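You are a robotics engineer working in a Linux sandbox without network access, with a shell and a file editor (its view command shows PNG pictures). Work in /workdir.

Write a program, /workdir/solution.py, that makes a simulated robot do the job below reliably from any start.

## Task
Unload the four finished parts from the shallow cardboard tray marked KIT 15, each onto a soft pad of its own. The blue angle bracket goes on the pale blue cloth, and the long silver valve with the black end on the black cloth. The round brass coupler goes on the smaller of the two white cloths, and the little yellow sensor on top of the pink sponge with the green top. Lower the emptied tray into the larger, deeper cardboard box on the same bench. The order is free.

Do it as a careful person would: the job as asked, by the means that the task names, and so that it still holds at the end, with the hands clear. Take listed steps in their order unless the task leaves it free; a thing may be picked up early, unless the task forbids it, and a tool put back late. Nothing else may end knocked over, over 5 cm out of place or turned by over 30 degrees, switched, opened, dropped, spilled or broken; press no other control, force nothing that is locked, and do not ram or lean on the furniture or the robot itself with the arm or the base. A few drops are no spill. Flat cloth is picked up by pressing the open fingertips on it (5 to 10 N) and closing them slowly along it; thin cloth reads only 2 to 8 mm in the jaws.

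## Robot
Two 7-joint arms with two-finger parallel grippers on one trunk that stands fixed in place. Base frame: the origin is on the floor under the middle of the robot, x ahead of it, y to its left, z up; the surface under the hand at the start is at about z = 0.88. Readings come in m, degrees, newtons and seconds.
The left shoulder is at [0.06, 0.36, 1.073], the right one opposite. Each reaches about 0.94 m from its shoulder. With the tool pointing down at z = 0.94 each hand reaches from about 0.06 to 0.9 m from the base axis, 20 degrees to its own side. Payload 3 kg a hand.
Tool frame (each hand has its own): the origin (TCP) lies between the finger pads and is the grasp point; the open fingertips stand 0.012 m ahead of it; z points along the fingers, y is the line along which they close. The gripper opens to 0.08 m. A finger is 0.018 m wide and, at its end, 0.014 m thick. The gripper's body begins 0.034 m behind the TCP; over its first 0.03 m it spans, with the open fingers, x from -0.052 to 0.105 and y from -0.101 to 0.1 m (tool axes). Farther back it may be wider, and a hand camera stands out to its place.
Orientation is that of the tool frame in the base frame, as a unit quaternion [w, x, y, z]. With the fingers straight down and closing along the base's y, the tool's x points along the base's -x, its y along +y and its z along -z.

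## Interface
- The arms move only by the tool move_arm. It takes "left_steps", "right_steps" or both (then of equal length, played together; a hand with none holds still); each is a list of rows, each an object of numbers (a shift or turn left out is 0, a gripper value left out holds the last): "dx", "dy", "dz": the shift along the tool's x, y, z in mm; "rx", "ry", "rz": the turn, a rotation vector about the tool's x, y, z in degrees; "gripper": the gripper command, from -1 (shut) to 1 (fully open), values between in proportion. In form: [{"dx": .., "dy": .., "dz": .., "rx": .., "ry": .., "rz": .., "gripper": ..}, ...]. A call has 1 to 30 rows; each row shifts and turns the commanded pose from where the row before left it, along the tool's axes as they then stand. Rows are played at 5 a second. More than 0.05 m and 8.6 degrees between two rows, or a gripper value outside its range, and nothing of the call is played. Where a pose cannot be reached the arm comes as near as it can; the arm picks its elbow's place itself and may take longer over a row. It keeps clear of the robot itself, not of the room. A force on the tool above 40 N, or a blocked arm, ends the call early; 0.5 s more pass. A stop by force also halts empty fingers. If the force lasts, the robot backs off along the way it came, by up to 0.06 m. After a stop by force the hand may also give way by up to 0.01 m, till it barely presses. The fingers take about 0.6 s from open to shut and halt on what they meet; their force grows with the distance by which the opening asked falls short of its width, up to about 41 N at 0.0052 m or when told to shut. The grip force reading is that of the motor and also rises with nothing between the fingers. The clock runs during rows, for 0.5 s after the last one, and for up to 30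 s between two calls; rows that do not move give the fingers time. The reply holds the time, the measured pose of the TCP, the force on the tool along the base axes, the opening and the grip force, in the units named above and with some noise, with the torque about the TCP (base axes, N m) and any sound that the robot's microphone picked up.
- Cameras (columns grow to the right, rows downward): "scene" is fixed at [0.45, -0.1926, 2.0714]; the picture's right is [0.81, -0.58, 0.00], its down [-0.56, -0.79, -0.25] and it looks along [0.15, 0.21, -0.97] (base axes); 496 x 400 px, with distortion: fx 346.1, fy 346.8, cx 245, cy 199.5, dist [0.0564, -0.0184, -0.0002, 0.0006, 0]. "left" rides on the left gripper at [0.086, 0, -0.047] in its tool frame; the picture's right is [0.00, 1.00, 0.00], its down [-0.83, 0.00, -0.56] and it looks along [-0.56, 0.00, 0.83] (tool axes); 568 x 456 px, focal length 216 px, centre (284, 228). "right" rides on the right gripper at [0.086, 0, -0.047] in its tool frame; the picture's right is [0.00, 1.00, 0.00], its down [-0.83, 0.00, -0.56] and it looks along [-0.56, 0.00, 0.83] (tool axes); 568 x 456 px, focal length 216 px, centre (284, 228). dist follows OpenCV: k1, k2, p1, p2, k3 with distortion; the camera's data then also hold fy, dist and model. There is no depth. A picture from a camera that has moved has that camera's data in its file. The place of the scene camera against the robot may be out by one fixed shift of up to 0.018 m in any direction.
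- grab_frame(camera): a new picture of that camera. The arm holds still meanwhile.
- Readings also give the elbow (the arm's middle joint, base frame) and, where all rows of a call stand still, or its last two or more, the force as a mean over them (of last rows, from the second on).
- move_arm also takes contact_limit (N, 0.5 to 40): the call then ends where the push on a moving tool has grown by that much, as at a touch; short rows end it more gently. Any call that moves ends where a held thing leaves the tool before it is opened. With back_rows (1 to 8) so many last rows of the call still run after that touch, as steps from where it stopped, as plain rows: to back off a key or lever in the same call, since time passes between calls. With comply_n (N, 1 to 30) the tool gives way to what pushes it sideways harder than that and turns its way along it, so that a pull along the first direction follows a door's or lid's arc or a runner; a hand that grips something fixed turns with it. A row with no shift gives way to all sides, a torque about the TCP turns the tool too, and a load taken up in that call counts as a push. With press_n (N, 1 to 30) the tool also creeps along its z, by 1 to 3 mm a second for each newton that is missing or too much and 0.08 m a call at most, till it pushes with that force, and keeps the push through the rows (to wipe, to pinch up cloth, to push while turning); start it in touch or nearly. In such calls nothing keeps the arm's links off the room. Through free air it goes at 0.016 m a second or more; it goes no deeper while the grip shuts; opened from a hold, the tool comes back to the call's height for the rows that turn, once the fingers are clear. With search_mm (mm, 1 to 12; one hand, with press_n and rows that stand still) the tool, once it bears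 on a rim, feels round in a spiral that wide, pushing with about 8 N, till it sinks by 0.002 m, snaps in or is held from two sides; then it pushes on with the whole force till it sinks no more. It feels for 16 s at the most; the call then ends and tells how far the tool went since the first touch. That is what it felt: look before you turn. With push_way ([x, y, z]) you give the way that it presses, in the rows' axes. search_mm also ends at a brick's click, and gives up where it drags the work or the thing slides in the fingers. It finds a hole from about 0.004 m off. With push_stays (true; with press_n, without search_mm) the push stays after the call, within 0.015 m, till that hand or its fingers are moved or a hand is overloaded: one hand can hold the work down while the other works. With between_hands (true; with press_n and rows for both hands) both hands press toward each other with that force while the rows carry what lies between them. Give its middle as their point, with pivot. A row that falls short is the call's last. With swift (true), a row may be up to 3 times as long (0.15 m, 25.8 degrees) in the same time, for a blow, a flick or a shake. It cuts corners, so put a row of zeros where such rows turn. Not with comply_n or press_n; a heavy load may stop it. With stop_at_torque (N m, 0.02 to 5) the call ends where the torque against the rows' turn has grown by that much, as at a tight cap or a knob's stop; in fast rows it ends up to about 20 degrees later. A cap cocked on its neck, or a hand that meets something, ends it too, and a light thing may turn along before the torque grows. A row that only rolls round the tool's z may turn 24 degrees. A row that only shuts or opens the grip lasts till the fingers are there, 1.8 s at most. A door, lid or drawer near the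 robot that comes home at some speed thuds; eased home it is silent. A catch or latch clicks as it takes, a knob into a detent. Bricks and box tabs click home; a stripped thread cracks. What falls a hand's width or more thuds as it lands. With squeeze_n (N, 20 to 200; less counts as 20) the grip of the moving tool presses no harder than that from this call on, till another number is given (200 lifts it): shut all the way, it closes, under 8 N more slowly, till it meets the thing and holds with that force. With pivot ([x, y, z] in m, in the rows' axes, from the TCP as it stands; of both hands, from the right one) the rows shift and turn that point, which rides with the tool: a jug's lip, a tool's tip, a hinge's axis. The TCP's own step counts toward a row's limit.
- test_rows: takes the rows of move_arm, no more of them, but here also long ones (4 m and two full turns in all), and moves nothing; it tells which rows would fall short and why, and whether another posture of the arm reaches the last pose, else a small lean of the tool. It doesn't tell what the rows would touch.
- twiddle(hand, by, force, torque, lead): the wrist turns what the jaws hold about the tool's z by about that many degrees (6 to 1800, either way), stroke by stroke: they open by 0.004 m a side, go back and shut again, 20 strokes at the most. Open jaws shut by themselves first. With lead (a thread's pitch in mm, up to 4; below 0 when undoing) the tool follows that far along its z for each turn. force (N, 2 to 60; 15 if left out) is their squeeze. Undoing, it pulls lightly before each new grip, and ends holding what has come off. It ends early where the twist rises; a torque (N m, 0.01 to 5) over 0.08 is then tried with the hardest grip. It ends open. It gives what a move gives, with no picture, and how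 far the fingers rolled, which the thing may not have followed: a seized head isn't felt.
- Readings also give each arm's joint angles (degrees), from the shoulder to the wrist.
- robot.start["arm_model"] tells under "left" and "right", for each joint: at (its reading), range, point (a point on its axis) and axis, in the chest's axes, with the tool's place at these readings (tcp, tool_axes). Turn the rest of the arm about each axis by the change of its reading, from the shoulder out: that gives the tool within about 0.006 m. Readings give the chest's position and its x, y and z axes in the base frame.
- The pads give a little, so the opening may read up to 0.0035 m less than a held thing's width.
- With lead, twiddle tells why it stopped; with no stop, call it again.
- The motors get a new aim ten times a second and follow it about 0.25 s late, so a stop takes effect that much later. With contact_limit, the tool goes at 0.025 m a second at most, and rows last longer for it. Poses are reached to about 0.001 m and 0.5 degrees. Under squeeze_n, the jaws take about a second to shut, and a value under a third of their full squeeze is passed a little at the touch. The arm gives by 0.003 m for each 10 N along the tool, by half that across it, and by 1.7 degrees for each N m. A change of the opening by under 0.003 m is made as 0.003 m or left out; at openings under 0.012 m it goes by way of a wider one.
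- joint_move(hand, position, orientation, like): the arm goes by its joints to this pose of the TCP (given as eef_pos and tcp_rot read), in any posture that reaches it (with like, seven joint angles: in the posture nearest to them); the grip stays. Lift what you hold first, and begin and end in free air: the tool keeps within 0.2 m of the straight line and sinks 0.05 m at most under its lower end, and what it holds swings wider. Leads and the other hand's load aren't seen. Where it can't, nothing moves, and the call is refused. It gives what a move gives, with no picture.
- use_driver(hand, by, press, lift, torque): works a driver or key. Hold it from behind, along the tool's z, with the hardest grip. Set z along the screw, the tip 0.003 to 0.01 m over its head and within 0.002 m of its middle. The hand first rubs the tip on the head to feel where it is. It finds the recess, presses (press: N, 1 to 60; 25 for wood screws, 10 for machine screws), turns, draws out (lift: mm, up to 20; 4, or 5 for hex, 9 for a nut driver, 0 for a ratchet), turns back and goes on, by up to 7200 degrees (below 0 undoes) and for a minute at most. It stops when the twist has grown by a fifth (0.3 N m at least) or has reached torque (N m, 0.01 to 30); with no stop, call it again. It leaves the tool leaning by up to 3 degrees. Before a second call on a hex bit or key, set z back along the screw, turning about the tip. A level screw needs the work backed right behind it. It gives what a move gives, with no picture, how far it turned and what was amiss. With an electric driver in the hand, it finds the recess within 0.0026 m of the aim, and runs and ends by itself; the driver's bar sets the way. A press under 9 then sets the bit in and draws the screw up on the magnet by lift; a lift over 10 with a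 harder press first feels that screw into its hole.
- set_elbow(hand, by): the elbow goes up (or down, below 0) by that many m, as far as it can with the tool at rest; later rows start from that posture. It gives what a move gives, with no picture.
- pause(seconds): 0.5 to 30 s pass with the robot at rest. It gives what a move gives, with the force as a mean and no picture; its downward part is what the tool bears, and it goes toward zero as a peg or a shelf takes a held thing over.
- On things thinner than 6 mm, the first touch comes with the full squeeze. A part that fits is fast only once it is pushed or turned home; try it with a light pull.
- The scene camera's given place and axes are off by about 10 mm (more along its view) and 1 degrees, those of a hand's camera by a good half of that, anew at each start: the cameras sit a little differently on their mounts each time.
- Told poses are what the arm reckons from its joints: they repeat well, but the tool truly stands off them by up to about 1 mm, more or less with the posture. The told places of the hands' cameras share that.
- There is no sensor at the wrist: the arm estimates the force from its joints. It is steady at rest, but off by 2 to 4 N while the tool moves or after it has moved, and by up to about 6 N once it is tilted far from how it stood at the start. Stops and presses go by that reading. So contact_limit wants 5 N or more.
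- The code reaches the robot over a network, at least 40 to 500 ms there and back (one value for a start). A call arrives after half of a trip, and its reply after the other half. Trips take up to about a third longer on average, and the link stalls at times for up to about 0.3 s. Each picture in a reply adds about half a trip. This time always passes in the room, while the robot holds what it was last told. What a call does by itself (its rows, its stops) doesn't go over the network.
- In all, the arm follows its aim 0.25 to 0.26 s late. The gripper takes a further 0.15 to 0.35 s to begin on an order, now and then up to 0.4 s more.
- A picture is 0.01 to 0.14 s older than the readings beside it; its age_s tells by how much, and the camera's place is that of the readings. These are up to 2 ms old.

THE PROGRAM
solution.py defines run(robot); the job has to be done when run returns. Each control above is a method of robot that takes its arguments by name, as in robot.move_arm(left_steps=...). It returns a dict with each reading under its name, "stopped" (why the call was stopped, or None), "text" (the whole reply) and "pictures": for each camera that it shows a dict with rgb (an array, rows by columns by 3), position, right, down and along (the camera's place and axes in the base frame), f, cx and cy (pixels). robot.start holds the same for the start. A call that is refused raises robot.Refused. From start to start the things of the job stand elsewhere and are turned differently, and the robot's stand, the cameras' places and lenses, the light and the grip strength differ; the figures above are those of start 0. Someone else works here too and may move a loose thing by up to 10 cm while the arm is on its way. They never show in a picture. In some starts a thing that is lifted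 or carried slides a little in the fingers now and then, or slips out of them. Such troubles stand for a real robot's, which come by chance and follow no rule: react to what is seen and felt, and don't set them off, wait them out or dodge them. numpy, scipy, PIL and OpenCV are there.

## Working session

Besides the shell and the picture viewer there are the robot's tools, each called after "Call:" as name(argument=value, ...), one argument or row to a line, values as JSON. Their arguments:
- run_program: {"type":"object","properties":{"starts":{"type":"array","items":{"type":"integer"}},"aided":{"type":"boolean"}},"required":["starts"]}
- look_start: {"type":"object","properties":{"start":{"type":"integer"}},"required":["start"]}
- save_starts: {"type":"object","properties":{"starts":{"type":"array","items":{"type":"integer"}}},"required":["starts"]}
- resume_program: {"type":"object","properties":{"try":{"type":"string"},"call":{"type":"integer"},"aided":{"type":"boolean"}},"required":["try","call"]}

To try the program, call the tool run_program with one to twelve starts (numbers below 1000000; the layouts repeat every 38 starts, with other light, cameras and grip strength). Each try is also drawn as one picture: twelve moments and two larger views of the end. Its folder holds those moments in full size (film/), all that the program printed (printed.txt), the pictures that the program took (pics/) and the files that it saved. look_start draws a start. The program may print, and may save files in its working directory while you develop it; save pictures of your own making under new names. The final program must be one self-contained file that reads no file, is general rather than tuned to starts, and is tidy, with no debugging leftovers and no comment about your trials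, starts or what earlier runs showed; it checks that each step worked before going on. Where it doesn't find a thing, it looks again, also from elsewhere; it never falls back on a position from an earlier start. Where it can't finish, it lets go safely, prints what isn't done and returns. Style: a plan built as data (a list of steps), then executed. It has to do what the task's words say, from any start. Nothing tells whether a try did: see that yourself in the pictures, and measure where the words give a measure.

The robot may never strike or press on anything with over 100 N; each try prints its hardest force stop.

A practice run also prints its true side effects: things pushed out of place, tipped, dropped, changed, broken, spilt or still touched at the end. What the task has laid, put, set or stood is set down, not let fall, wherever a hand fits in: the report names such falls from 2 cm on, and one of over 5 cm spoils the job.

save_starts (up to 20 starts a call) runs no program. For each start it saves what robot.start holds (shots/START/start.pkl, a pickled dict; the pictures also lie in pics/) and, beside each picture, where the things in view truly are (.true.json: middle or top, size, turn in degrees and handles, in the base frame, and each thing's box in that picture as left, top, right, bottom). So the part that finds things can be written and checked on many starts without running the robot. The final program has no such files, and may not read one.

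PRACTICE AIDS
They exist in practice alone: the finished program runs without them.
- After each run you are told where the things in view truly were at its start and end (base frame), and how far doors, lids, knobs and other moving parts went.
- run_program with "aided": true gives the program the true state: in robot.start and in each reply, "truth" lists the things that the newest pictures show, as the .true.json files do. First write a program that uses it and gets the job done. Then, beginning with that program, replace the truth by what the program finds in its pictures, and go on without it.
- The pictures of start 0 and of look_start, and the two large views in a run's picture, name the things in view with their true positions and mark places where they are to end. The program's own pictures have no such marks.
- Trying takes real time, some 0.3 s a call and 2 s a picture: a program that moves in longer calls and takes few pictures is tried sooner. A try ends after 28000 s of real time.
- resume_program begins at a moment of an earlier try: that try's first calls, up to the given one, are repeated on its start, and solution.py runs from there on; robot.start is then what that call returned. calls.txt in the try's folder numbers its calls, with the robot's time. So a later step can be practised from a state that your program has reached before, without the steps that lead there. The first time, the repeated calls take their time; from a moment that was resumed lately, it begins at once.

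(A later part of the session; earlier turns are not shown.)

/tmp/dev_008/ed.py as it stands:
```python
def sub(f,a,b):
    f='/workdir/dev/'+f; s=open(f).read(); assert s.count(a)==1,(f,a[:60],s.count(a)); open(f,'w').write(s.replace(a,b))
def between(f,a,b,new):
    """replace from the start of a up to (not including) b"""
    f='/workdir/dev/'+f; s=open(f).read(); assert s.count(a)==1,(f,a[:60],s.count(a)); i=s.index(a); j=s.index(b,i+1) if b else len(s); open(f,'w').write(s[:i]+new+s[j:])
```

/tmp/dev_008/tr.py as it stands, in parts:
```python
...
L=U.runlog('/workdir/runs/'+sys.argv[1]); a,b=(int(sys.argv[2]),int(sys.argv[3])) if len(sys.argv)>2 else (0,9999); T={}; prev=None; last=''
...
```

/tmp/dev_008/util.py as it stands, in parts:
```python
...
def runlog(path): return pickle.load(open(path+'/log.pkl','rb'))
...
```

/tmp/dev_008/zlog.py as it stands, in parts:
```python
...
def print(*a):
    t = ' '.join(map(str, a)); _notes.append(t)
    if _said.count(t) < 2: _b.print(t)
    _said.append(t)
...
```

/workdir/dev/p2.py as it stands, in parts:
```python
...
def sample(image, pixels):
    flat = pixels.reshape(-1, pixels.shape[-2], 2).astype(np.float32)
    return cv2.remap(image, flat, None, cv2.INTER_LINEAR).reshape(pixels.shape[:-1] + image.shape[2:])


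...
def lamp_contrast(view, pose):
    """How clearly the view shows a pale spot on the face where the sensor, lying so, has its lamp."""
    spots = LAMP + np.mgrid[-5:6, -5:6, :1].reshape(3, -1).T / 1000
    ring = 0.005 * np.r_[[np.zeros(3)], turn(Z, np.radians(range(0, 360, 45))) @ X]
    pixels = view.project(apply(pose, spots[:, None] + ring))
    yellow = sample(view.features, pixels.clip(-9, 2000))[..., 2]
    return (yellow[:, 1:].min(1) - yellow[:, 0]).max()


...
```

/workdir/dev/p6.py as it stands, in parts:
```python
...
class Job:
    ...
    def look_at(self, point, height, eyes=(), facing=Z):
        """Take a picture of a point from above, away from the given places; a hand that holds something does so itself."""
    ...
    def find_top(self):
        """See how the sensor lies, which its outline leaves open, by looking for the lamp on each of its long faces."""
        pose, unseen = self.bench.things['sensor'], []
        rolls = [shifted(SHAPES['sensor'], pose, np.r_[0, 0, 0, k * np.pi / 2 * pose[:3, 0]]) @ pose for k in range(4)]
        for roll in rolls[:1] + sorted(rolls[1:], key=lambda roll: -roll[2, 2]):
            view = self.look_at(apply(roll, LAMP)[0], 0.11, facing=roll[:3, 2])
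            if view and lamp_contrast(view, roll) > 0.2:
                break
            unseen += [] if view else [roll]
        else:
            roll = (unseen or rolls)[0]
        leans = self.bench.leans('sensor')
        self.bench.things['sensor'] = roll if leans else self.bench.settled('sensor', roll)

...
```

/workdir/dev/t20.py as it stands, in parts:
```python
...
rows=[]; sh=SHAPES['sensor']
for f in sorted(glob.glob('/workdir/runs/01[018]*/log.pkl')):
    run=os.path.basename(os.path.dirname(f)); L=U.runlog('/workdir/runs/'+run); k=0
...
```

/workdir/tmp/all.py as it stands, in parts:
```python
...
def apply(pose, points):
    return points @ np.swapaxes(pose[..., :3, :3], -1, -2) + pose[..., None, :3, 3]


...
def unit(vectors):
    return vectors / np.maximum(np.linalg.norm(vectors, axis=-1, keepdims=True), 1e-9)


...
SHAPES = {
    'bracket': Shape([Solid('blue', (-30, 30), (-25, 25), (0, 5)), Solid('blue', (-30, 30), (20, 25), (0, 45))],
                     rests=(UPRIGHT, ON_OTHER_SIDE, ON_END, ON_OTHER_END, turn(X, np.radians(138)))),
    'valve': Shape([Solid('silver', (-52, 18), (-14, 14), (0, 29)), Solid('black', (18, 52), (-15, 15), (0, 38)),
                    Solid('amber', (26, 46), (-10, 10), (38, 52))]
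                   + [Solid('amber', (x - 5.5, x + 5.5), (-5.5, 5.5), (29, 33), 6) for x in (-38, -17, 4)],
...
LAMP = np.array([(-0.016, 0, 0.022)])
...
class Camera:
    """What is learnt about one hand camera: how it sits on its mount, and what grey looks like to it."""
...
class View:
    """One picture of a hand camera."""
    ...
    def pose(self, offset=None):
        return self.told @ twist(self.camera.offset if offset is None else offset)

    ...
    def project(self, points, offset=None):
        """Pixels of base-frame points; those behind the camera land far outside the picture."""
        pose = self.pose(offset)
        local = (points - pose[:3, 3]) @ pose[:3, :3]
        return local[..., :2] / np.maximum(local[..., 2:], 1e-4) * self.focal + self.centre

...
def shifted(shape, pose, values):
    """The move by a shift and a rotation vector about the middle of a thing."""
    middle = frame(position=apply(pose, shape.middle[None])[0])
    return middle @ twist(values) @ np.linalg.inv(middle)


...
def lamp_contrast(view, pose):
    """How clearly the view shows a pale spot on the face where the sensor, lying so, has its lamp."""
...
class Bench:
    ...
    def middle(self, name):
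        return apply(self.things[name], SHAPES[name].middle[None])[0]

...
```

Call:
run_program(
  starts=[15,16,17,18,19,20],
  aided=true,
)

```text
start 15: the program ran to its end; ended at 797 s after 308 calls; force stops 0; side effects: sensor tipped; picture: runs/019_start15/film.png
truly, at the start (base frame, m): angle bracket middle [0.713, -0.1, 0.906], turned 90.0 degrees; test square middle [0.45, -0.11, 0.88], its own corners [[0.343, 0.003, 0.88], [0.337, -0.217, 0.88], [0.557, -0.223, 0.88], [0.563, -0.003, 0.88]], 100% lying open; solenoid valve middle [0.791, 0.015, 0.904], turned 90.0 degrees; test square middle [0.45, 0.16, 0.88], its own corners [[0.35, 0.28, 0.88], [0.33, 0.06, 0.88], [0.55, 0.04, 0.88], [0.57, 0.26, 0.88]], 100% lying open; air coupler middle [0.716, 0.01, 0.903], turned 90.0 degrees; shop rag middle [0.407, -0.368, 0.881], its own corners [[0.492, -0.444, 0.881], [0.483, -0.287, 0.881], [0.326, -0.293, 0.881], [0.335, -0.451, 0.881]], 100% lying open; proximity sensor middle [0.788, -0.095, 0.895], turned 90.0 degrees; scouring sponge middle [0.81, -0.289, 0.896]; kit box middle [0.75, -0.041, 0.902], turned 90.0 degrees; shipping box middle [0.792, 0.296, 0.925], turned -172.0 degrees; ink mixer speed dial middle [0.546, -0.465, 0.936], turned to -0.0 degrees (shut 0.0, open 60.0); mixer hood middle [0.66, -0.55, 1.083], turned to -0.0 degrees (shut 0.0, open 80.0); test square middle [0.45, 0.43, 0.88], its own corners [[0.335, 0.535, 0.88], [0.345, 0.315, 0.88], [0.565, 0.325, 0.88], [0.555, 0.545, 0.88]], 100% lying open; mixer turntable middle [0.69, -0.55, 0.992], turned to 0.0 degrees (shut 0.0, open 360.0)
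truly, at the end (base frame, m): angle bracket middle [0.453, -0.111, 0.903], turned 103.0 degrees; test square middle [0.45, -0.11, 0.88], its own corners [[0.343, 0.003, 0.88], [0.337, -0.217, 0.88], [0.557, -0.223, 0.88], [0.563, -0.003, 0.88]], 100% lying open; solenoid valve middle [0.495, 0.138, 0.9], turned 97.0 degrees; test square middle [0.45, 0.16, 0.88], its own corners [[0.35, 0.28, 0.88], [0.33, 0.061, 0.88], [0.549, 0.04, 0.88], [0.57, 0.259, 0.88]], 100% lying open; air coupler middle [0.405, -0.369, 0.9], turned 62.0 degrees; shop rag middle [0.407, -0.368, 0.881], its own corners [[0.492, -0.444, 0.881], [0.483, -0.287, 0.881], [0.326, -0.293, 0.881], [0.335, -0.451, 0.881]], 100% lying open; proximity sensor middle [0.811, -0.293, 0.925], turned 62.0 degrees; scouring sponge middle [0.81, -0.289, 0.896]; kit box middle [0.792, 0.306, 0.906], turned -172.0 degrees; shipping box middle [0.792, 0.296, 0.925], turned -172.0 degrees; mixer hood middle [0.66, -0.55, 1.083], turned to -0.0 degrees (shut 0.0, open 80.0); ink mixer speed dial middle [0.546, -0.465, 0.936], turned to -0.0 degrees (shut 0.0, open 60.0); test square middle [0.45, 0.43, 0.88], its own corners [[0.335, 0.535, 0.88], [0.345, 0.315, 0.88], [0.565, 0.325, 0.88], [0.555, 0.545, 0.88]], 100% lying open; ink mixer mix button middle [0.552, -0.635, 0.944], slid to -0.0 (shut 0.0, open 0.004); mixer turntable middle [0.69, -0.55, 0.992], turned to 0.0 degrees (shut 0.0, open 360.0); ink batch tub middle [0.452, -0.801, 0.936], turned -95.0 degrees
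truly, parts that move: ink mixer speed dial turns from 0 (shut) to 60 (open) degrees: -0 at the start, -0 to -0 on the way, -0 at the end; mixer hood turns from 0 (shut) to 80 (open) degrees: -0 at the start, -0 to -0 on the way, -0 at the end; mixer turntable turns from 0 (shut) to 360 (open) degrees: 0 at the start, 0 to 0 on the way, 0 at the end; ink mixer mix button slides from 0 (shut) to 4 (open) mm: -0 at the start, -0 to -0 on the way, -0 at the end
the bracket lies differently now
<dropped bracket on wall>
<dropped valve on wall>
there is no way to carry the valve to the black cloth
the valve was not found
the valve was not found
the grip on the coupler failed
the grip on the coupler failed
<dropped sensor on wall>
the valve slipped out of the fingers
the valve slipped out of the fingers
done: bracket to the blue cloth
done: valve to the black cloth
done: coupler to the small white cloth
done: sensor to the sponge
done: tray to the box
cpu 268.1

start 16: the program ran to its end; ended at 474 s after 244 calls; force stops 0; side effects: none; picture: runs/019_start16/film.png
truly, at the start (base frame, m): angle bracket middle [0.587, 0.055, 0.906], turned -90.0 degrees; test square middle [0.85, 0.16, 0.88], its own corners [[0.957, 0.047, 0.88], [0.963, 0.267, 0.88], [0.743, 0.273, 0.88], [0.737, 0.053, 0.88]], 100% lying open; solenoid valve middle [0.509, -0.06, 0.904], turned -90.0 degrees; test square middle [0.85, -0.11, 0.88], its own corners [[0.95, -0.23, 0.88], [0.97, -0.01, 0.88], [0.75, 0.01, 0.88], [0.73, -0.21, 0.88]], 100% lying open; air coupler middle [0.584, -0.055, 0.903], turned -90.0 degrees; shop rag middle [0.893, 0.418, 0.881], its own corners [[0.808, 0.494, 0.881], [0.817, 0.337, 0.881], [0.974, 0.343, 0.881], [0.965, 0.501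, 0.881]], 100% lying open; proximity sensor middle [0.512, 0.05, 0.895], turned -90.0 degrees; scouring sponge middle [0.347, 0.197, 0.896]; kit box middle [0.55, -0.004, 0.902], turned -90.0 degrees; shipping box middle [0.511, -0.343, 0.925], turned 173.0 degrees; mixer hood middle [0.64, 0.6, 1.083], turned to -0.0 degrees (shut 0.0, open 80.0)
truly, at the end (base frame, m): angle bracket middle [0.849, 0.16, 0.884], turned 88.0 degrees; test square middle [0.85, 0.16, 0.88], its own corners [[0.957, 0.047, 0.88], [0.963, 0.267, 0.88], [0.743, 0.273, 0.88], [0.737, 0.053, 0.88]], 100% lying open; solenoid valve middle [0.85, -0.11, 0.9], turned -20.0 degrees; test square middle [0.85, -0.11, 0.88], its own corners [[0.95, -0.23, 0.88], [0.97, -0.01, 0.88], [0.75, 0.01, 0.88], [0.73, -0.21, 0.88]], 100% lying open; air coupler middle [0.891, 0.416, 0.9], turned -128.0 degrees; shop rag middle [0.893, 0.418, 0.881], its own corners [[0.808, 0.494, 0.881], [0.817, 0.337, 0.881], [0.974, 0.343, 0.881], [0.965, 0.501, 0.881]], 100% lying open; proximity sensor middle [0.347, 0.197, 0.923], turned 125.0 degrees; scouring sponge middle [0.347, 0.197, 0.896]; kit box middle [0.522, -0.354, 0.906], turned -7.0 degrees; shipping box middle [0.511, -0.343, 0.925], turned 173.0 degrees; mixer hood middle [0.64, 0.6, 1.083], turned to -0.0 degrees (shut 0.0, open 80.0); mixer turntable middle [0.61, 0.6, 0.992], turned to 0.0 degrees (shut 0.0, open 360.0)
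truly, parts that move: mixer hood turns from 0 (shut) to 80 (open) degrees: -0 at the start, -0 to -0 on the way, -0 at the end; ink mixer speed dial turns from 0 (shut) to 60 (open) degrees: -0 at the start, -0 to -0 on the way, -0 at the end; mixer turntable turns from 0 (shut) to 360 (open) degrees: 0 at the start, 0 to 0 on the way, 0 at the end; ink mixer mix button slides from 0 (shut) to 4 (open) mm: -0 at the start, -0 to -0 on the way, -0 at the end
<dropped bracket on wall>
the valve slipped out of the fingers
the sensor slipped out of the fingers
<dropped sensor on sponge edge>
<dropped tray on box>
done: bracket to the blue cloth
done: valve to the black cloth
done: coupler to the small white cloth
done: sensor to the sponge
done: tray to the box
cpu 95.9

start 17: the program ran to its end; ended at 376 s after 183 calls; force stops 0; side effects: none; picture: runs/019_start17/film.png
truly, at the start (base frame, m): angle bracket middle [0.537, 0.061, 0.906], turned -90.0 degrees; test square middle [0.8, 0.16, 0.88], its own corners [[0.907, 0.047, 0.88], [0.913, 0.267, 0.88], [0.693, 0.273, 0.88], [0.687, 0.053, 0.88]], 100% lying open; solenoid valve middle [0.459, -0.054, 0.904], turned -90.0 degrees; test square middle [0.8, -0.11, 0.88], its own corners [[0.9, -0.23, 0.88], [0.92, -0.01, 0.88], [0.7, 0.01, 0.88], [0.68, -0.21, 0.88]], 100% lying open; air coupler middle [0.534, -0.049, 0.903], turned -90.0 degrees; shop rag middle [0.843, 0.418, 0.881], its own corners [[0.758, 0.494, 0.881], [0.767, 0.337, 0.881], [0.924, 0.343, 0.881], [0.915, 0.501, 0.881]], 100% lying open; proximity sensor middle [0.462, 0.056, 0.895], turned -90.0 degrees; scouring sponge middle [0.295, 0.203, 0.896]; kit box middle [0.5, 0.002, 0.902], turned -90.0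 degrees; shipping box middle [0.523, -0.395, 0.925], turned 80.0 degrees; ink tub middle [0.355, -0.132, 1.636], turned 115.0 degrees; ink tub middle [0.355, -0.26, 1.636], turned 107.0 degrees; ink tub middle [0.355, 0.007, 1.636], turned 91.0 degrees
truly, at the end (base frame, m): angle bracket middle [0.799, 0.16, 0.91], turned -2.0 degrees; test square middle [0.8, 0.16, 0.88], its own corners [[0.907, 0.047, 0.88], [0.913, 0.267, 0.88], [0.693, 0.273, 0.88], [0.687, 0.053, 0.88]], 100% lying open; solenoid valve middle [0.796, -0.111, 0.9], turned -21.0 degrees; test square middle [0.8, -0.11, 0.88], its own corners [[0.9, -0.23, 0.88], [0.92, -0.01, 0.88], [0.7, 0.01, 0.88], [0.68, -0.21, 0.88]], 100% lying open; air coupler middle [0.847, 0.415, 0.9], turned -158.0 degrees; shop rag middle [0.843, 0.418, 0.881], its own corners [[0.758, 0.494, 0.881], [0.767, 0.337, 0.881], [0.924, 0.343, 0.881], [0.915, 0.501, 0.881]], 100% lying open; proximity sensor middle [0.303, 0.204, 0.923], turned 93.0 degrees; scouring sponge middle [0.296, 0.203, 0.896]; kit box middle [0.523, -0.406, 0.906], turned -99.0 degrees; shipping box middle [0.523, -0.395, 0.925], turned 80.0 degrees; mixer hood middle [0.59, 0.6, 1.083], turned to -0.0 degrees (shut 0.0, open 80.0); mixer turntable middle [0.56, 0.6, 0.992], turned to 0.0 degrees (shut 0.0, open 360.0); ink mixer speed dial middle [0.704, 0.515, 0.936], turned to -0.0 degrees (shut 0.0, open 60.0)
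truly, parts that move: ink mixer speed dial turns from 0 (shut) to 60 (open) degrees: -0 at the start, -0 to -0 on the way, -0 at the end; mixer hood turns from 0 (shut) to 80 (open) degrees: -0 at the start, -0 to -0 on the way, -0 at the end; mixer turntable turns from 0 (shut) to 360 (open) degrees: 0 at the start, 0 to 0 on the way, 0 at the end; ink mixer mix button slides from 0 (shut) to 4 (open) mm: -0 at the start, -0 to -0 on the way, -0 at the end
<dropped bracket on wall>
the valve lies differently now
<dropped valve on wall>
the valve is no longer where it was
<dropped sensor on sponge edge>
done: bracket to the blue cloth
done: valve to the black cloth
done: coupler to the small white cloth
done: sensor to the sponge
done: tray to the box
cpu 78.5

start 18: the program ran to its end; ended at 349 s after 166 calls; force stops 0; side effects: none; picture: runs/019_start18/film.png
truly, at the start (base frame, m): angle bracket middle [0.551, 0.209, 0.906], turned -90.0 degrees; test square middle [0.9, 0.16, 0.88], its own corners [[1.007, 0.046, 0.88], [1.013, 0.266, 0.88], [0.793, 0.273, 0.88], [0.787, 0.053, 0.88]], 100% lying open; solenoid valve middle [0.473, 0.094, 0.904], turned -90.0 degrees; test square middle [0.9, -0.11, 0.88], its own corners [[0.999, -0.23, 0.88], [1.02, -0.011, 0.88], [0.8, 0.009, 0.88], [0.78, -0.21, 0.88]], 100% lying open; air coupler middle [0.548, 0.099, 0.903], turned -90.0 degrees; shop rag middle [0.943, 0.418, 0.881], its own corners [[0.858, 0.494, 0.881], [0.867, 0.337, 0.881], [1.024, 0.343, 0.881], [1.015, 0.5, 0.881]], 100% lying open; proximity sensor middle [0.476, 0.204, 0.895], turned -90.0 degrees; scouring sponge middle [0.386, 0.563, 0.896]; kit box middle [0.514, 0.15, 0.902], turned -90.0 degrees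; shipping box middle [0.555, -0.206, 0.925], turned -32.0 degrees; ink tub middle [0.455, 0.136, 1.636], turned 100.0 degrees; ink tub middle [0.455, 0.282, 1.636], turned 90.0 degrees; ink tub middle [0.455, 0.007, 1.636], turned 91.0 degrees; ink tub middle [0.455, 0.406, 1.636], turned 100.0 degrees
truly, at the end (base frame, m): angle bracket middle [0.9, 0.158, 0.903], turned 73.0 degrees; test square middle [0.9, 0.16, 0.88], its own corners [[1.007, 0.046, 0.88], [1.013, 0.266, 0.88], [0.793, 0.273, 0.88], [0.787, 0.053, 0.88]], 100% lying open; solenoid valve middle [0.879, -0.11, 0.9], turned 9.0 degrees; test square middle [0.9, -0.11, 0.88], its own corners [[0.999, -0.23, 0.88], [1.02, -0.011, 0.88], [0.8, 0.009, 0.88], [0.78, -0.21, 0.88]], 100% lying open; air coupler middle [0.933, 0.409, 0.9], turned -144.0 degrees; shop rag middle [0.943, 0.418, 0.881], its own corners [[0.858, 0.494, 0.881], [0.867, 0.337, 0.881], [1.024, 0.343, 0.881], [1.015, 0.5, 0.881]], 100% lying open; proximity sensor middle [0.389, 0.562, 0.923], turned -84.0 degrees; scouring sponge middle [0.386, 0.563, 0.896]; kit box middle [0.55, -0.214, 0.906], turned 149.0 degrees; shipping box middle [0.555, -0.206, 0.925], turned -32.0 degrees; mixer hood middle [0.69, 0.6, 1.083], turned to -0.0 degrees (shut 0.0, open 80.0); mixer turntable middle [0.66, 0.6, 0.992], turned to 0.0 degrees (shut 0.0, open 360.0); ink tub middle [0.455, 0.406, 1.636], turned 100.0 degrees
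truly, parts that move: mixer turntable turns from 0 (shut) to 360 (open) degrees: 0 at the start, 0 to 0 on the way, 0 at the end; ink mixer speed dial turns from 0 (shut) to 60 (open) degrees: -0 at the start, -0 to -0 on the way, -0 at the end; mixer hood turns from 0 (shut) to 80 (open) degrees: -0 at the start, -0 to -0 on the way, -0 at the end; ink mixer mix button slides from 0 (shut) to 4 (open) mm: -0 at the start, -0 to -0 on the way, -0 at the end
<dropped coupler on wall>
<dropped sensor on wall>
<dropped tray on box>
done: bracket to the blue cloth
done: valve to the black cloth
done: coupler to the small white cloth
done: sensor to the sponge
done: tray to the box
cpu 52.6

start 19: the program ran to its end; ended at 1696 s after 554 calls; force stops 0; side effects: sensor tipped; picture: runs/019_start19/film.png
truly, at the start (base frame, m): angle bracket middle [0.593, 0.259, 0.906], turned -90.0 degrees; test square middle [0.9, 0.21, 0.88], its own corners [[1.007, 0.097, 0.88], [1.013, 0.317, 0.88], [0.793, 0.323, 0.88], [0.787, 0.103, 0.88]], 100% lying open; solenoid valve middle [0.515, 0.144, 0.904], turned -90.0 degrees; test square middle [0.9, -0.06, 0.88], its own corners [[1.0, -0.18, 0.88], [1.02, 0.04, 0.88], [0.8, 0.06, 0.88], [0.78, -0.16, 0.88]], 100% lying open; air coupler middle [0.59, 0.149, 0.903], turned -90.0 degrees; shop rag middle [0.943, 0.468, 0.881], its own corners [[0.858, 0.544, 0.881], [0.867, 0.387, 0.881], [1.024, 0.393, 0.881], [1.015, 0.551, 0.881]], 100% lying open; proximity sensor middle [0.518, 0.254, 0.895], turned -90.0 degrees; scouring sponge middle [0.419, 0.485, 0.896]; kit box middle [0.556, 0.2, 0.902], turned -90.0 degrees; shipping box middle [0.586, -0.224, 0.925], turned 110.0 degrees;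 mixer hood middle [0.69, 0.65, 1.083], turned to -0.0 degrees (shut 0.0, open 80.0); mixer turntable middle [0.66, 0.65, 0.992], turned to 0.0 degrees (shut 0.0, open 360.0); ink tub middle [0.455, -0.082, 1.636], turned 115.0 degrees; ink tub middle [0.455, 0.057, 1.636], turned 91.0 degrees
truly, at the end (base frame, m): angle bracket middle [0.9, 0.209, 0.903], turned 73.0 degrees; test square middle [0.9, 0.21, 0.88], its own corners [[1.007, 0.097, 0.88], [1.013, 0.317, 0.88], [0.793, 0.323, 0.88], [0.787, 0.103, 0.88]], 100% lying open; solenoid valve middle [0.509, -0.185, 0.908], turned -70.0 degrees; test square middle [0.9, -0.06, 0.88], its own corners [[1.0, -0.18, 0.88], [1.02, 0.04, 0.88], [0.8, 0.06, 0.88], [0.78, -0.16, 0.88]], 100% lying open; air coupler middle [0.932, 0.457, 0.9], turned -85.0 degrees; shop rag middle [0.943, 0.468, 0.881], its own corners [[0.858, 0.544, 0.881], [0.867, 0.387, 0.881], [1.024, 0.393, 0.881], [1.015, 0.551, 0.881]], 100% lying open; proximity sensor middle [0.416, 0.487, 0.925], turned 29.0 degrees; scouring sponge middle [0.419, 0.485, 0.896]; kit box middle [0.596, -0.221, 0.906], turned -69.0 degrees; shipping box middle [0.587, -0.224, 0.925], turned 110.0 degrees; mixer hood middle [0.69, 0.65, 1.083], turned to -0.0 degrees (shut 0.0, open 80.0); mixer turntable middle [0.66, 0.65, 0.992], turned to 0.0 degrees (shut 0.0, open 360.0)
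truly, parts that move: mixer hood turns from 0 (shut) to 80 (open) degrees: -0 at the start, -0 to -0 on the way, -0 at the end; mixer turntable turns from 0 (shut) to 360 (open) degrees: 0 at the start, 0 to 0 on the way, 0 at the end; ink mixer speed dial turns from 0 (shut) to 60 (open) degrees: -0 at the start, -0 to -0 on the way, -0 at the end
<dropped valve on wall>
the valve was not found
the valve was not found
<dropped sensor on wall>
<dropped tray on box>
done: bracket to the blue cloth
NOT done: valve to the black cloth
done: coupler to the small white cloth
done: sensor to the sponge
done: tray to the box
cpu 797.2

start 20: the program ran to its end; ended at 637 s after 309 calls; force stops 0; side effects: none; picture: runs/019_start20/film.png
truly, at the start (base frame, m): angle bracket middle [0.537, 0.116, 0.906], turned -90.0 degrees; test square middle [0.8, 0.16, 0.88], its own corners [[0.907, 0.046, 0.88], [0.913, 0.266, 0.88], [0.693, 0.273, 0.88], [0.687, 0.053, 0.88]], 100% lying open; solenoid valve middle [0.459, 0.001, 0.904], turned -90.0 degrees; test square middle [0.8, -0.11, 0.88], its own corners [[0.899, -0.23, 0.88], [0.92, -0.011, 0.88], [0.7, 0.009, 0.88], [0.68, -0.21, 0.88]], 100% lying open; air coupler middle [0.534, 0.006, 0.903], turned -90.0 degrees; shop rag middle [0.843, 0.418, 0.881], its own corners [[0.758, 0.494, 0.881], [0.767, 0.337, 0.881], [0.924, 0.343, 0.881], [0.915, 0.5, 0.881]], 100% lying open; proximity sensor middle [0.462, 0.111, 0.895], turned -90.0 degrees; scouring sponge middle [0.287, 0.205, 0.896]; kit box middle [0.5, 0.057, 0.902], turned -90.0 degrees; shipping box middle [0.46, -0.367, 0.925], turned 27.0 degrees; mixer hood middle [0.59, 0.6, 1.083], turned to -0.0 degrees (shut 0.0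, open 80.0); ink tub middle [0.355, 0.136, 1.636], turned 100.0 degrees; ink tub middle [0.355, -0.26, 1.636], turned 107.0 degrees; mixer turntable middle [0.56, 0.6, 0.992], turned to 0.0 degrees (shut 0.0, open 360.0); ink tub middle [0.355, -0.132, 1.636], turned 115.0 degrees
truly, at the end (base frame, m): angle bracket middle [0.798, 0.159, 0.903], turned -76.0 degrees; test square middle [0.8, 0.16, 0.88], its own corners [[0.907, 0.047, 0.88], [0.913, 0.266, 0.88], [0.693, 0.273, 0.88], [0.687, 0.053, 0.88]], 100% lying open; solenoid valve middle [0.8, -0.11, 0.9], turned -110.0 degrees; test square middle [0.8, -0.11, 0.88], its own corners [[0.899, -0.23, 0.88], [0.92, -0.011, 0.88], [0.7, 0.009, 0.88], [0.68, -0.21, 0.88]], 100% lying open; air coupler middle [0.846, 0.421, 0.893], turned -178.0 degrees; shop rag middle [0.843, 0.418, 0.881], its own corners [[0.758, 0.494, 0.881], [0.767, 0.337, 0.881], [0.924, 0.343, 0.881], [0.915, 0.5, 0.881]], 100% lying open; proximity sensor middle [0.288, 0.207, 0.923], turned -14.0 degrees; scouring sponge middle [0.287, 0.205, 0.896]; kit box middle [0.453, -0.358, 0.906], turned 26.0 degrees; shipping box middle [0.461, -0.366, 0.925], turned 26.0 degrees; mixer hood middle [0.59, 0.6, 1.083], turned to -0.0 degrees (shut 0.0, open 80.0); mixer turntable middle [0.56, 0.6, 0.992], turned to 0.0 degrees (shut 0.0, open 360.0); ink mixer speed dial middle [0.704, 0.515, 0.936], turned to -0.0 degrees (shut 0.0, open 60.0); ink tub middle [0.355, -0.4, 1.636], turned 74.0 degrees
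truly, parts that move: mixer hood turns from 0 (shut) to 80 (open) degrees: -0 at the start, -0 to -0 on the way, -0 at the end; mixer turntable turns from 0 (shut) to 360 (open) degrees: 0 at the start, 0 to 0 on the way, 0 at the end; ink mixer speed dial turns from 0 (shut) to 60 (open) degrees: -0 at the start, -0 to -0 on the way, -0 at the end
the valve lies differently now
<dropped coupler on wall>
the coupler is no longer where it was
the coupler is no longer where it was
there is no way to carry the coupler to the small white cloth
there is no way to carry the coupler to the small white cloth
<dropped sensor on wall>
the sensor could not be set down
<dropped tray on box>
done: bracket to the blue cloth
done: valve to the black cloth
done: coupler to the small white cloth
done: sensor to the sponge
done: tray to the box
cpu 140.7
```

```bash
cd /workdir; cat dev/tb.py | head -30; for r in 15 19; do echo == $r; python dev/tb.py 019_start$r sensor | cut -c1-170 | tail -25; done
```

```text
"""python dev/tb.py RUN thing [from to]: belief against truth at each picture, with troubles"""
import sys; sys.path.insert(0,'/workdir/dev')
import util as U, numpy as np
from t2 import SHAPES, apply
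L=U.runlog('/workdir/runs/'+sys.argv[1]); n=sys.argv[2]; a,b=(int(sys.argv[3]),int(sys.argv[4])) if len(sys.argv)>3 else (0,9999); last=None
for i in range(max(a,1),min(b,len(L)-1)):
    r=L[i][2]; s=L[i+1][2]['snap']; notes=[x for x in dict.fromkeys(r['snap']['notes']) if n in x]
    if notes: print(i,'!!',*notes)
    t=[t for t in r.get('truth',[]) if U.NAMES.get(t['name'])==n]
    if L[i][0]=='grab_frame' and t and n in s['things']:
        t=t[0]; p=s['things'][n]; m=apply(p,SHAPES[n].middle[None])[0]
        line='true %s y%.0f t%.0f | bel e%s y%.0f t%.0f %s'%(np.round(t['centre'],3),t['yaw'],t['tilt'],np.int32(np.round(1000*(m-t['centre']))),np.degrees(np.arctan2(p[1,0],p[0,0])),np.degrees(np.arccos(np.clip(p[2,2],-1,1))),'DOUBT'*(n in s['doubtful']))
        if line!=last: print(i,[w for w in r['snap']['where'] if w in('find','take_hold','try_landing','inspect')],line)
        last=line
== 15
83 ['find'] true [ 0.789 -0.095  0.895] y90 t0 | bel e[-1 -1  0] y91 t0 
85 ['find'] true [ 0.789 -0.095  0.895] y90 t0 | bel e[ 0 -3  0] y90 t0 
95 ['find'] true [ 0.789 -0.095  0.895] y90 t0 | bel e[ 0 -1  0] y91 t0 
97 ['find'] true [ 0.789 -0.095  0.895] y90 t0 | bel e[ 1 -2  0] y89 t0 
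107 ['find'] true [ 0.789 -0.095  0.895] y90 t0 | bel e[ 0 -1  0] y91 t0 
109 ['find'] true [ 0.789 -0.095  0.895] y90 t0 | bel e[ 0 -2  0] y92 t0 
112 ['take_hold'] true [ 0.789 -0.095  0.895] y90 t0 | bel e[-1 -1  0] y91 t0 
121 ['find'] true [ 0.714 -0.045  0.895] y90 t0 | bel e[ 0 -1  0] y92 t0 
141 ['find'] true [ 0.714 -0.044  0.895] y90 t0 | bel e[ 1 -2  0] y90 t0 
162 ['take_hold'] true [ 0.714 -0.044  0.895] y90 t0 | bel e[ 0 -1  0] y90 t0 
170 !! <dropped sensor on wall>
172 ['find'] true [ 0.711 -0.045  0.895] y-91 t180 | bel e[  2 -57   0] y90 t0 DOUBT
174 ['find'] true [ 0.711 -0.045  0.895] y-91 t180 | bel e[-1  0  0] y-92 t0 
176 [] true [ 0.711 -0.045  0.895] y-91 t180 | bel e[-1  0  2] y-92 t90 
185 ['find'] true [ 0.702 -0.029  0.895] y-91 t180 | bel e[-1  1  2] y-92 t90 DOUBT
187 ['find'] true [ 0.702 -0.029  0.895] y-91 t180 | bel e[1 0 0] y-92 t0 
189 [] true [ 0.702 -0.029  0.895] y-91 t180 | bel e[1 0 2] y-92 t90 
198 ['find'] true [ 0.665 -0.015  0.895] y-92 t180 | bel e[ 1 -1  2] y-92 t90 DOUBT
200 ['find'] true [ 0.665 -0.015  0.895] y-92 t180 | bel e[ 0 -1  0] y-93 t0 
202 [] true [ 0.665 -0.015  0.895] y-92 t180 | bel e[ 0 -1  2] y-93 t90 
205 ['take_hold'] true [ 0.665 -0.015  0.895] y-92 t180 | bel e[-2 -1  2] y-94 t90 
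212 ['try_landing'] true [ 0.812 -0.292  0.981] y61 t90 | bel e[-2  1  2] y61 t0 
219 [] true [ 0.811 -0.293  0.925] y62 t90 | bel e[-1 -1  0] y62 t90 
222 [] true [ 0.811 -0.293  0.925] y62 t90 | bel e[-1 -1 -2] y62 t0 
301 ['inspect'] true [ 0.811 -0.293  0.925] y62 t90 | bel e[-1 -1 -2] y64 t0 
== 19
82 ['find'] true [0.509 0.233 0.895] y-88 t0 | bel e[0 0 0] y-90 t0 
85 ['find'] true [0.509 0.233 0.895] y-88 t0 | bel e[ 0 -1  0] y-86 t0 
97 ['find'] true [0.509 0.233 0.895] y-88 t0 | bel e[0 1 0] y-89 t0 
99 ['find'] true [0.509 0.233 0.895] y-88 t0 | bel e[-1 -1  0] y-89 t0 
103 ['find'] true [0.509 0.233 0.895] y-88 t0 | bel e[ 0 -1  0] y-86 t0 
111 ['find'] true [0.509 0.233 0.895] y-88 t0 | bel e[ 1 -1  0] y-89 t0 
119 ['find'] true [0.509 0.233 0.895] y-88 t0 | bel e[-1  2  0] y-88 t0 
121 ['find'] true [0.509 0.233 0.895] y-88 t0 | bel e[1 0 0] y-88 t0 
129 ['find'] true [0.509 0.233 0.895] y-88 t0 | bel e[-1 -1  0] y-87 t0 
131 ['find'] true [0.509 0.233 0.895] y-88 t0 | bel e[0 0 0] y-89 t0 
137 ['find'] true [0.509 0.233 0.895] y-88 t0 | bel e[ 0 -2  0] y-89 t0 
179 ['take_hold'] true [0.509 0.233 0.895] y-88 t0 | bel e[-1 -1  0] y-87 t0 
185 ['try_landing'] true [0.508 0.232 0.895] y-88 t0 | bel e[0 0 0] y-87 t0 
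197 ['take_hold'] true [0.508 0.232 0.895] y-88 t0 | bel e[ 0 -2  0] y-88 t0 
205 !! <dropped sensor on wall>
207 ['find'] true [0.5   0.232 0.895] y-88 t180 | bel e[-31  -3   0] y-88 t0 DOUBT
209 ['find'] true [0.5   0.232 0.895] y-88 t180 | bel e[0 0 0] y-87 t0 
211 [] true [0.5   0.232 0.895] y-88 t180 | bel e[0 0 2] y-87 t90 
220 ['find'] true [0.485 0.219 0.895] y-88 t180 | bel e[ 0 -1  2] y-87 t90 DOUBT
222 ['find'] true [0.485 0.219 0.895] y-88 t180 | bel e[ 0 -1  0] y-84 t0 
224 [] true [0.485 0.219 0.895] y-88 t180 | bel e[ 0 -1  2] y-84 t90 
227 ['take_hold'] true [0.485 0.219 0.895] y-88 t180 | bel e[3 0 2] y-84 t90 
234 ['try_landing'] true [0.415 0.488 0.98 ] y30 t89 | bel e[ 3 -4  3] y28 t0 
241 [] true [0.416 0.487 0.925] y29 t90 | bel e[ 0 -2 -2] y28 t0 
279 ['inspect'] true [0.416 0.487 0.925] y29 t90 | bel e[ 0 -3 -2] y30 t0 
```

```bash
cd /workdir; cat dev/t16.py | head -20; cat > dev/t24.py <<'EOF'
"""python dev/t24.py run:call ...  zoom on sensor with lamp scores for the 4 rolls"""
import sys; sys.path.insert(0,'/workdir/dev')
from t16 import *
ims=[]; sh=SHAPES['sensor']
for a in sys.argv[1:]:
    run,c=a.split(':'); c=int(c); L=U.runlog('/workdir/runs/'+run); n,kw,r=L[c]; s=L[c+1][2]['snap']; p=s['things']['sensor']
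    h=kw['camera']; cam=Camera(); cam.offset,cam.grey=s['cams'][h=='right']; pic=r['pictures'][h]; last=[x for _,_,x in L[:c] if 'left_eef_pos' in x][-1]; v=View(pic,cam,last[h+'_opening'])
    u=v.project(apply(p,sh.middle[None]))[0].astype(int); im=cv2.resize(np.pad(pic['rgb'],((60,60),(60,60),(0,0)))[u[1]:u[1]+120,u[0]:u[0]+120],None,fx=4,fy=4,interpolation=cv2.INTER_CUBIC).copy()
    out=[]
    for k in range(4):
        q=shifted(sh,p,np.r_[0,0,0,k*np.pi/2*p[:3,0]])@p; d=v.pose()[:3,3]-apply(q,LAMP)[0]; out.append('up%.0f cos%.2f d%.2f L%.2f'%(q[2,2],unit(d)@q[:3,2],np.linalg.norm(d),lamp_contrast(v,q)))
        if unit(d)@q[:3,2]>.2: cv2.circle(im,tuple(((v.project(apply(q,LAMP))[0]-u+60.5)*4).astype(int).tolist()),2,(255,0,0),-1)
    print(a,*out,sep=' | '); ims.append(im)
cv2.imwrite('/workdir/tmp/a.png',np.hstack(ims)[...,::-1])
EOF
python dev/t24.py 019_start15:219 019_start15:222 019_start19:241 019_start19:224; python dev/tr.py 019_start19 236 246 | cut -c1-200
```

```text
"""leaning search on resumed drop runs"""
import sys; sys.path.insert(0,'/workdir/dev')
from state import *
from data import zoom, sheet
def views_at(run,calls):
    L=U.runlog('/workdir/runs/'+run); job=job_at(run,calls[0]); V=[]
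    for c in calls:
        h=L[c][1]['camera']; last=[x for _,_,x in L[:c] if 'left_eef_pos' in x][-1]
        V.append((View(L[c][2]['pictures'][h],job.arms[h=='right'].camera,last[h+'_opening']),L[c][2]['pictures'][h]['rgb']))
    return job,V,{U.NAMES.get(t['name']):t for c in calls for t in L[c][2].get('truth',[])}
if __name__=='__main__':
  ims=[]
  for run in('013_start0','014_start0'):
    job,V,T=views_at(run,(7,9,11)); n='tray'; sh=SHAPES[n]; b=job.bench; print(run,T[n])
    for idx in([0],[1],[2],[0,1],[0,1,2]):
        vs=[V[i][0] for i in idx]; t=time.process_time(); G=leaning_guesses(vs,sh,b.middle(n),4); t=time.process_time()-t
        S=[fit(vs,sh,g,b.blocks(n),(9,5,3),IN_SPACE) for g in G]
        print(idx,'%.1fs'%t,*['| m%.2f s%.2f e%.0f tilt%.0f'%(s.match,s.seen,1000*np.linalg.norm(apply(s.pose,sh.middle[None])[0]-T[n]['centre']),np.degrees(np.arccos(s.pose[2,2]))) for s in S])
        s=max(S,key=lambda s:s.match); ims.append(zoom(*V[idx[-1]],n,s.pose,330,1.2))
    b2=Bench(); b2.things=dict(b.things); b2.doubtful=set(b.doubtful)
019_start15:219 | up0 cos0.05 d0.16 L-0.12 | up1 cos0.98 d0.15 L-0.02 | up-0 cos-0.19 d0.16 L0.03 | up-1 cos-0.99 d0.17 L-0.01
019_start15:222 | up1 cos0.69 d0.14 L0.02 | up0 cos-0.65 d0.16 L-0.00 | up-1 cos-0.76 d0.16 L0.07 | up-0 cos0.56 d0.14 L0.05
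019_start19:241 | up1 cos0.99 d0.15 L0.09 | up0 cos0.00 d0.16 L-0.02 | up-1 cos-0.99 d0.17 L0.13 | up-0 cos-0.14 d0.16 L0.02
019_start19:224 | up0 cos-0.06 d0.12 L-0.01 | up1 cos0.99 d0.11 L-0.05 | up0 cos-0.12 d0.12 L0.03 | up-1 cos-1.00 d0.13 L-0.04
236 m l 791 0.422 0.476 0.943 o52.9 _sab/try_landing/lower 
237 m l 794 0.422 0.475 0.931 o52.9 " the force on the tool cha
238 p r 795 0.520 -0.500 1.209 o79.7 _sab/try_landing/lower/check_hold 
239 m l 796 0.422 0.476 0.931 o75.8 _sab/release/set_fingers 
240 m l 798 0.422 0.476 0.991 o75.8 _sab/release 
241 pic l 
242 j l 800 0.438 0.417 0.997 o75.8 find_top/look_at 
243 pic l "
244 j l 804 0.419 0.375 0.997 o75.8 take_hold/park 
245 j l 806 0.360 0.500 1.210 o75.8 " 
246 j r 810 0.459 0.173 1.039 o79.7 take_hold 
```

View /workdir/tmp/a.png

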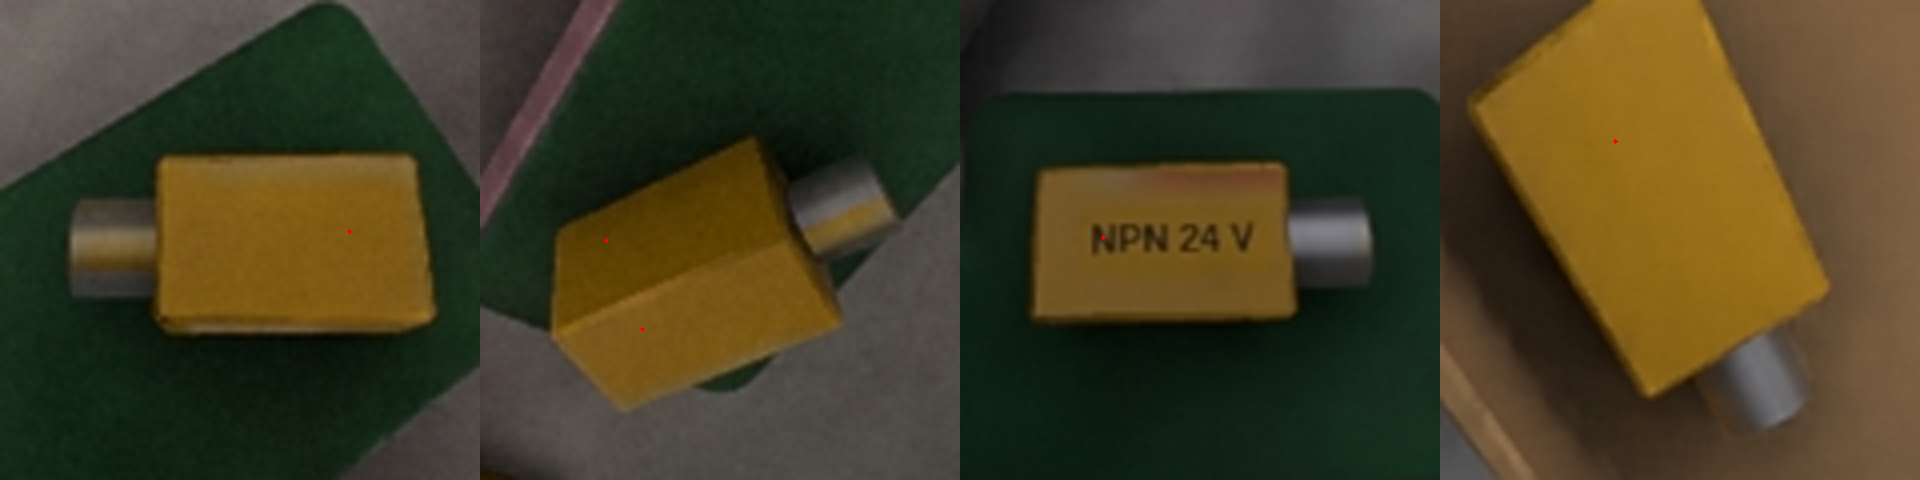

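```bash
cd /workdir; python dev/t24.py 019_start19:243 019_start19:211 019_start15:176 019_start16:$(python - <<'EOF'
import sys; sys.path.insert(0,'/workdir/dev')
import util as U
L=U.runlog('/workdir/runs/019_start16'); print([i for i,(n,k,r) in enumerate(L) if n=='grab_frame' and 'find_top' in r['snap']['where']][0])
EOF
)
```

```text
019_start19:243 | up1 cos0.99 d0.11 L0.30 | up0 cos-0.18 d0.12 L-0.00 | up-1 cos-1.00 d0.13 L0.25 | up-0 cos0.00 d0.12 L0.00
019_start19:211 | up0 cos-0.06 d0.12 L0.01 | up1 cos0.99 d0.11 L-0.09 | up0 cos-0.13 d0.12 L-0.04 | up-1 cos-0.99 d0.13 L-0.08
019_start15:176 | up0 cos-0.02 d0.12 L-0.00 | up1 cos1.00 d0.11 L0.02 | up0 cos-0.17 d0.12 L0.02 | up-1 cos-1.00 d0.13 L0.03
019_start16:136 | up1 cos0.97 d0.12 L1.26 | up0 cos-0.29 d0.14 L-0.00 | up-1 cos-0.98 d0.14 L1.26 | up-0 cos0.13 d0.13 L-0.01
```

View /workdir/tmp/a.png

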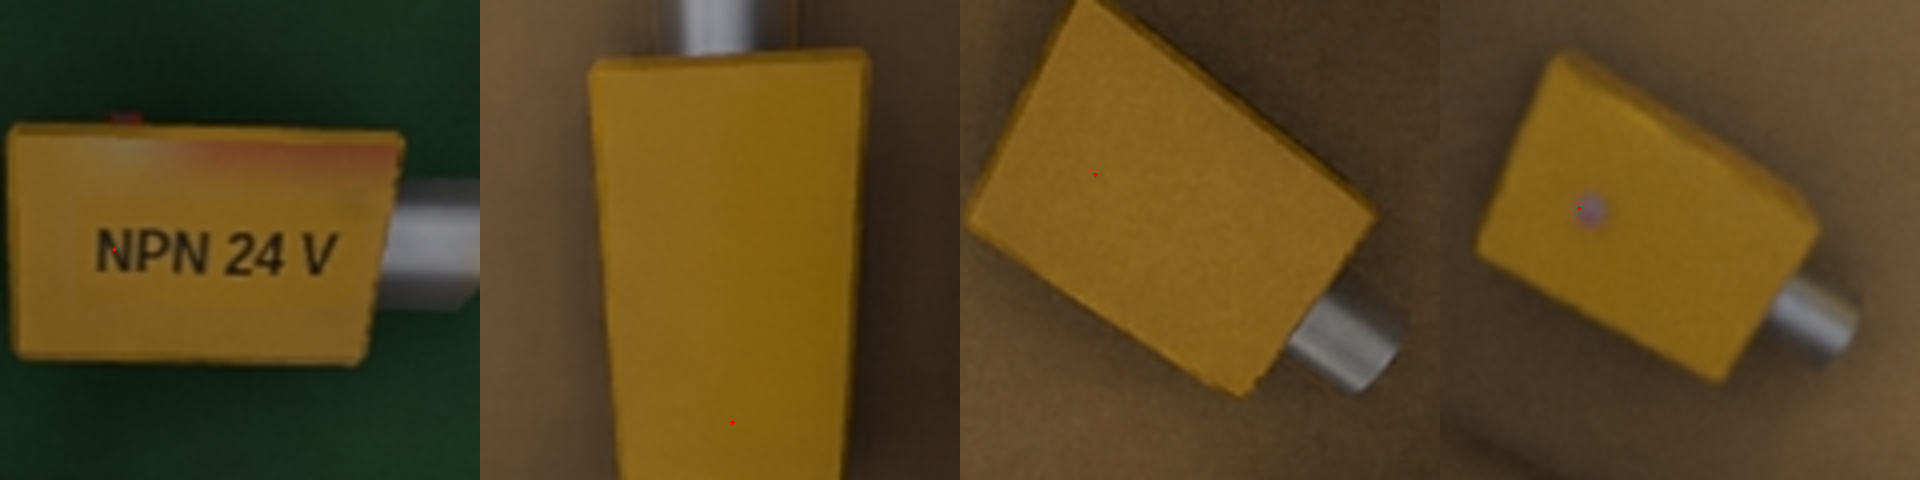

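```bash
cd /workdir; export OMP_NUM_THREADS=1; python - <<'EOF'
import sys; sys.path.insert(0,'/workdir/dev')
from ed import *
sub('p2.py','''    yellow = sample(view.features, pixels.clip(-9, 2000))[..., 2]
    return (yellow[:, 1:].min(1) - yellow[:, 0]).max()''','''    blue = sample(view.features, pixels.clip(-9, 2000)) @ (1, -1, -1)
    return (blue[:, 0] - blue[:, 1:].max(1)).max()''')
sub('p6.py',"self.look_at(apply(roll, LAMP)[0], 0.11","self.look_at(apply(roll, LAMP + 0.004 * Z)[0], 0.11")
EOF
python dev/t24.py 019_start19:243 019_start19:241 019_start19:211 019_start15:176 019_start16:136; sed -i 's/01\[018\]\*/01[089]*/' dev/t20.py; timeout 500 python dev/t20.py
```

```text
019_start19:243 | up1 cos0.99 d0.11 L0.08 | up0 cos-0.18 d0.12 L0.00 | up-1 cos-1.00 d0.13 L0.11 | up-0 cos0.00 d0.12 L-0.10
019_start19:241 | up1 cos0.99 d0.15 L-0.08 | up0 cos0.00 d0.16 L-0.02 | up-1 cos-0.99 d0.17 L0.00 | up-0 cos-0.14 d0.16 L0.03
019_start19:211 | up0 cos-0.06 d0.12 L0.02 | up1 cos0.99 d0.11 L-0.10 | up0 cos-0.13 d0.12 L-0.03 | up-1 cos-0.99 d0.13 L-0.07
019_start15:176 | up0 cos-0.02 d0.12 L0.01 | up1 cos1.00 d0.11 L0.03 | up0 cos-0.17 d0.12 L0.01 | up-1 cos-1.00 d0.13 L0.04
019_start16:136 | up1 cos0.97 d0.12 L1.12 | up0 cos-0.29 d0.14 L0.02 | up-1 cos-0.98 d0.14 L1.12 | up-0 cos0.13 d0.13 L0.00
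lamp 0 0.16 0.55 20 [0.31 0.37 0.84 1.13 1.22] ('019_start16', 139)
lamp 0 0.16 0.8 24 [0.49 0.64 0.89 1.17 1.38] ('019_start17', 152)
lamp 0.16 0.22 0.3 3 [0.25 0.26 0.31 0.32 0.32] ('019_start16', 11)
lamp 0.16 0.22 0.55 15 [0.36 0.47 0.88 1.13 1.24] ('010_start1', 84)
lamp 0.16 0.22 0.8 12 [0.5  0.58 0.72 0.94 0.99] ('018_start17', 587)
lamp 0.22 0.3 0.3 11 [-0.05 -0.02  0.11  0.21  0.27] ('018_start16', 40)
lamp 0.22 0.3 0.55 10 [0.28 0.29 0.41 0.57 0.69] ('010_start1', 29)
lamp 0.22 0.3 0.8 43 [0.13 0.2  0.37 0.61 0.8 ] ('010_start27', 35)
plain 0 0.16 0.55 1 [0.03 0.03 0.03 0.03 0.03] ('019_start18', 116)
plain 0.16 0.22 0.3 8 [-0.07 -0.06 -0.02  0.03  0.04] ('010_start5', 13)
plain 0.16 0.22 0.55 4 [-0.    0.    0.01  0.11  0.16] ('018_start15', 80)
plain 0.16 0.22 0.8 3 [-0.13 -0.12 -0.06 -0.06 -0.05] ('019_start16', 11)
plain 0.22 0.3 0.3 22 [-0.41 -0.34 -0.11  0.07  0.1 ] ('018_start17', 585)
plain 0.22 0.3 0.55 1 [-0.35 -0.35 -0.35 -0.35 -0.35] ('019_start19', 129)
plain 0.22 0.3 0.8 3 [-0.03 -0.02  0.03  0.06  0.07] ('018_start16', 40)
```

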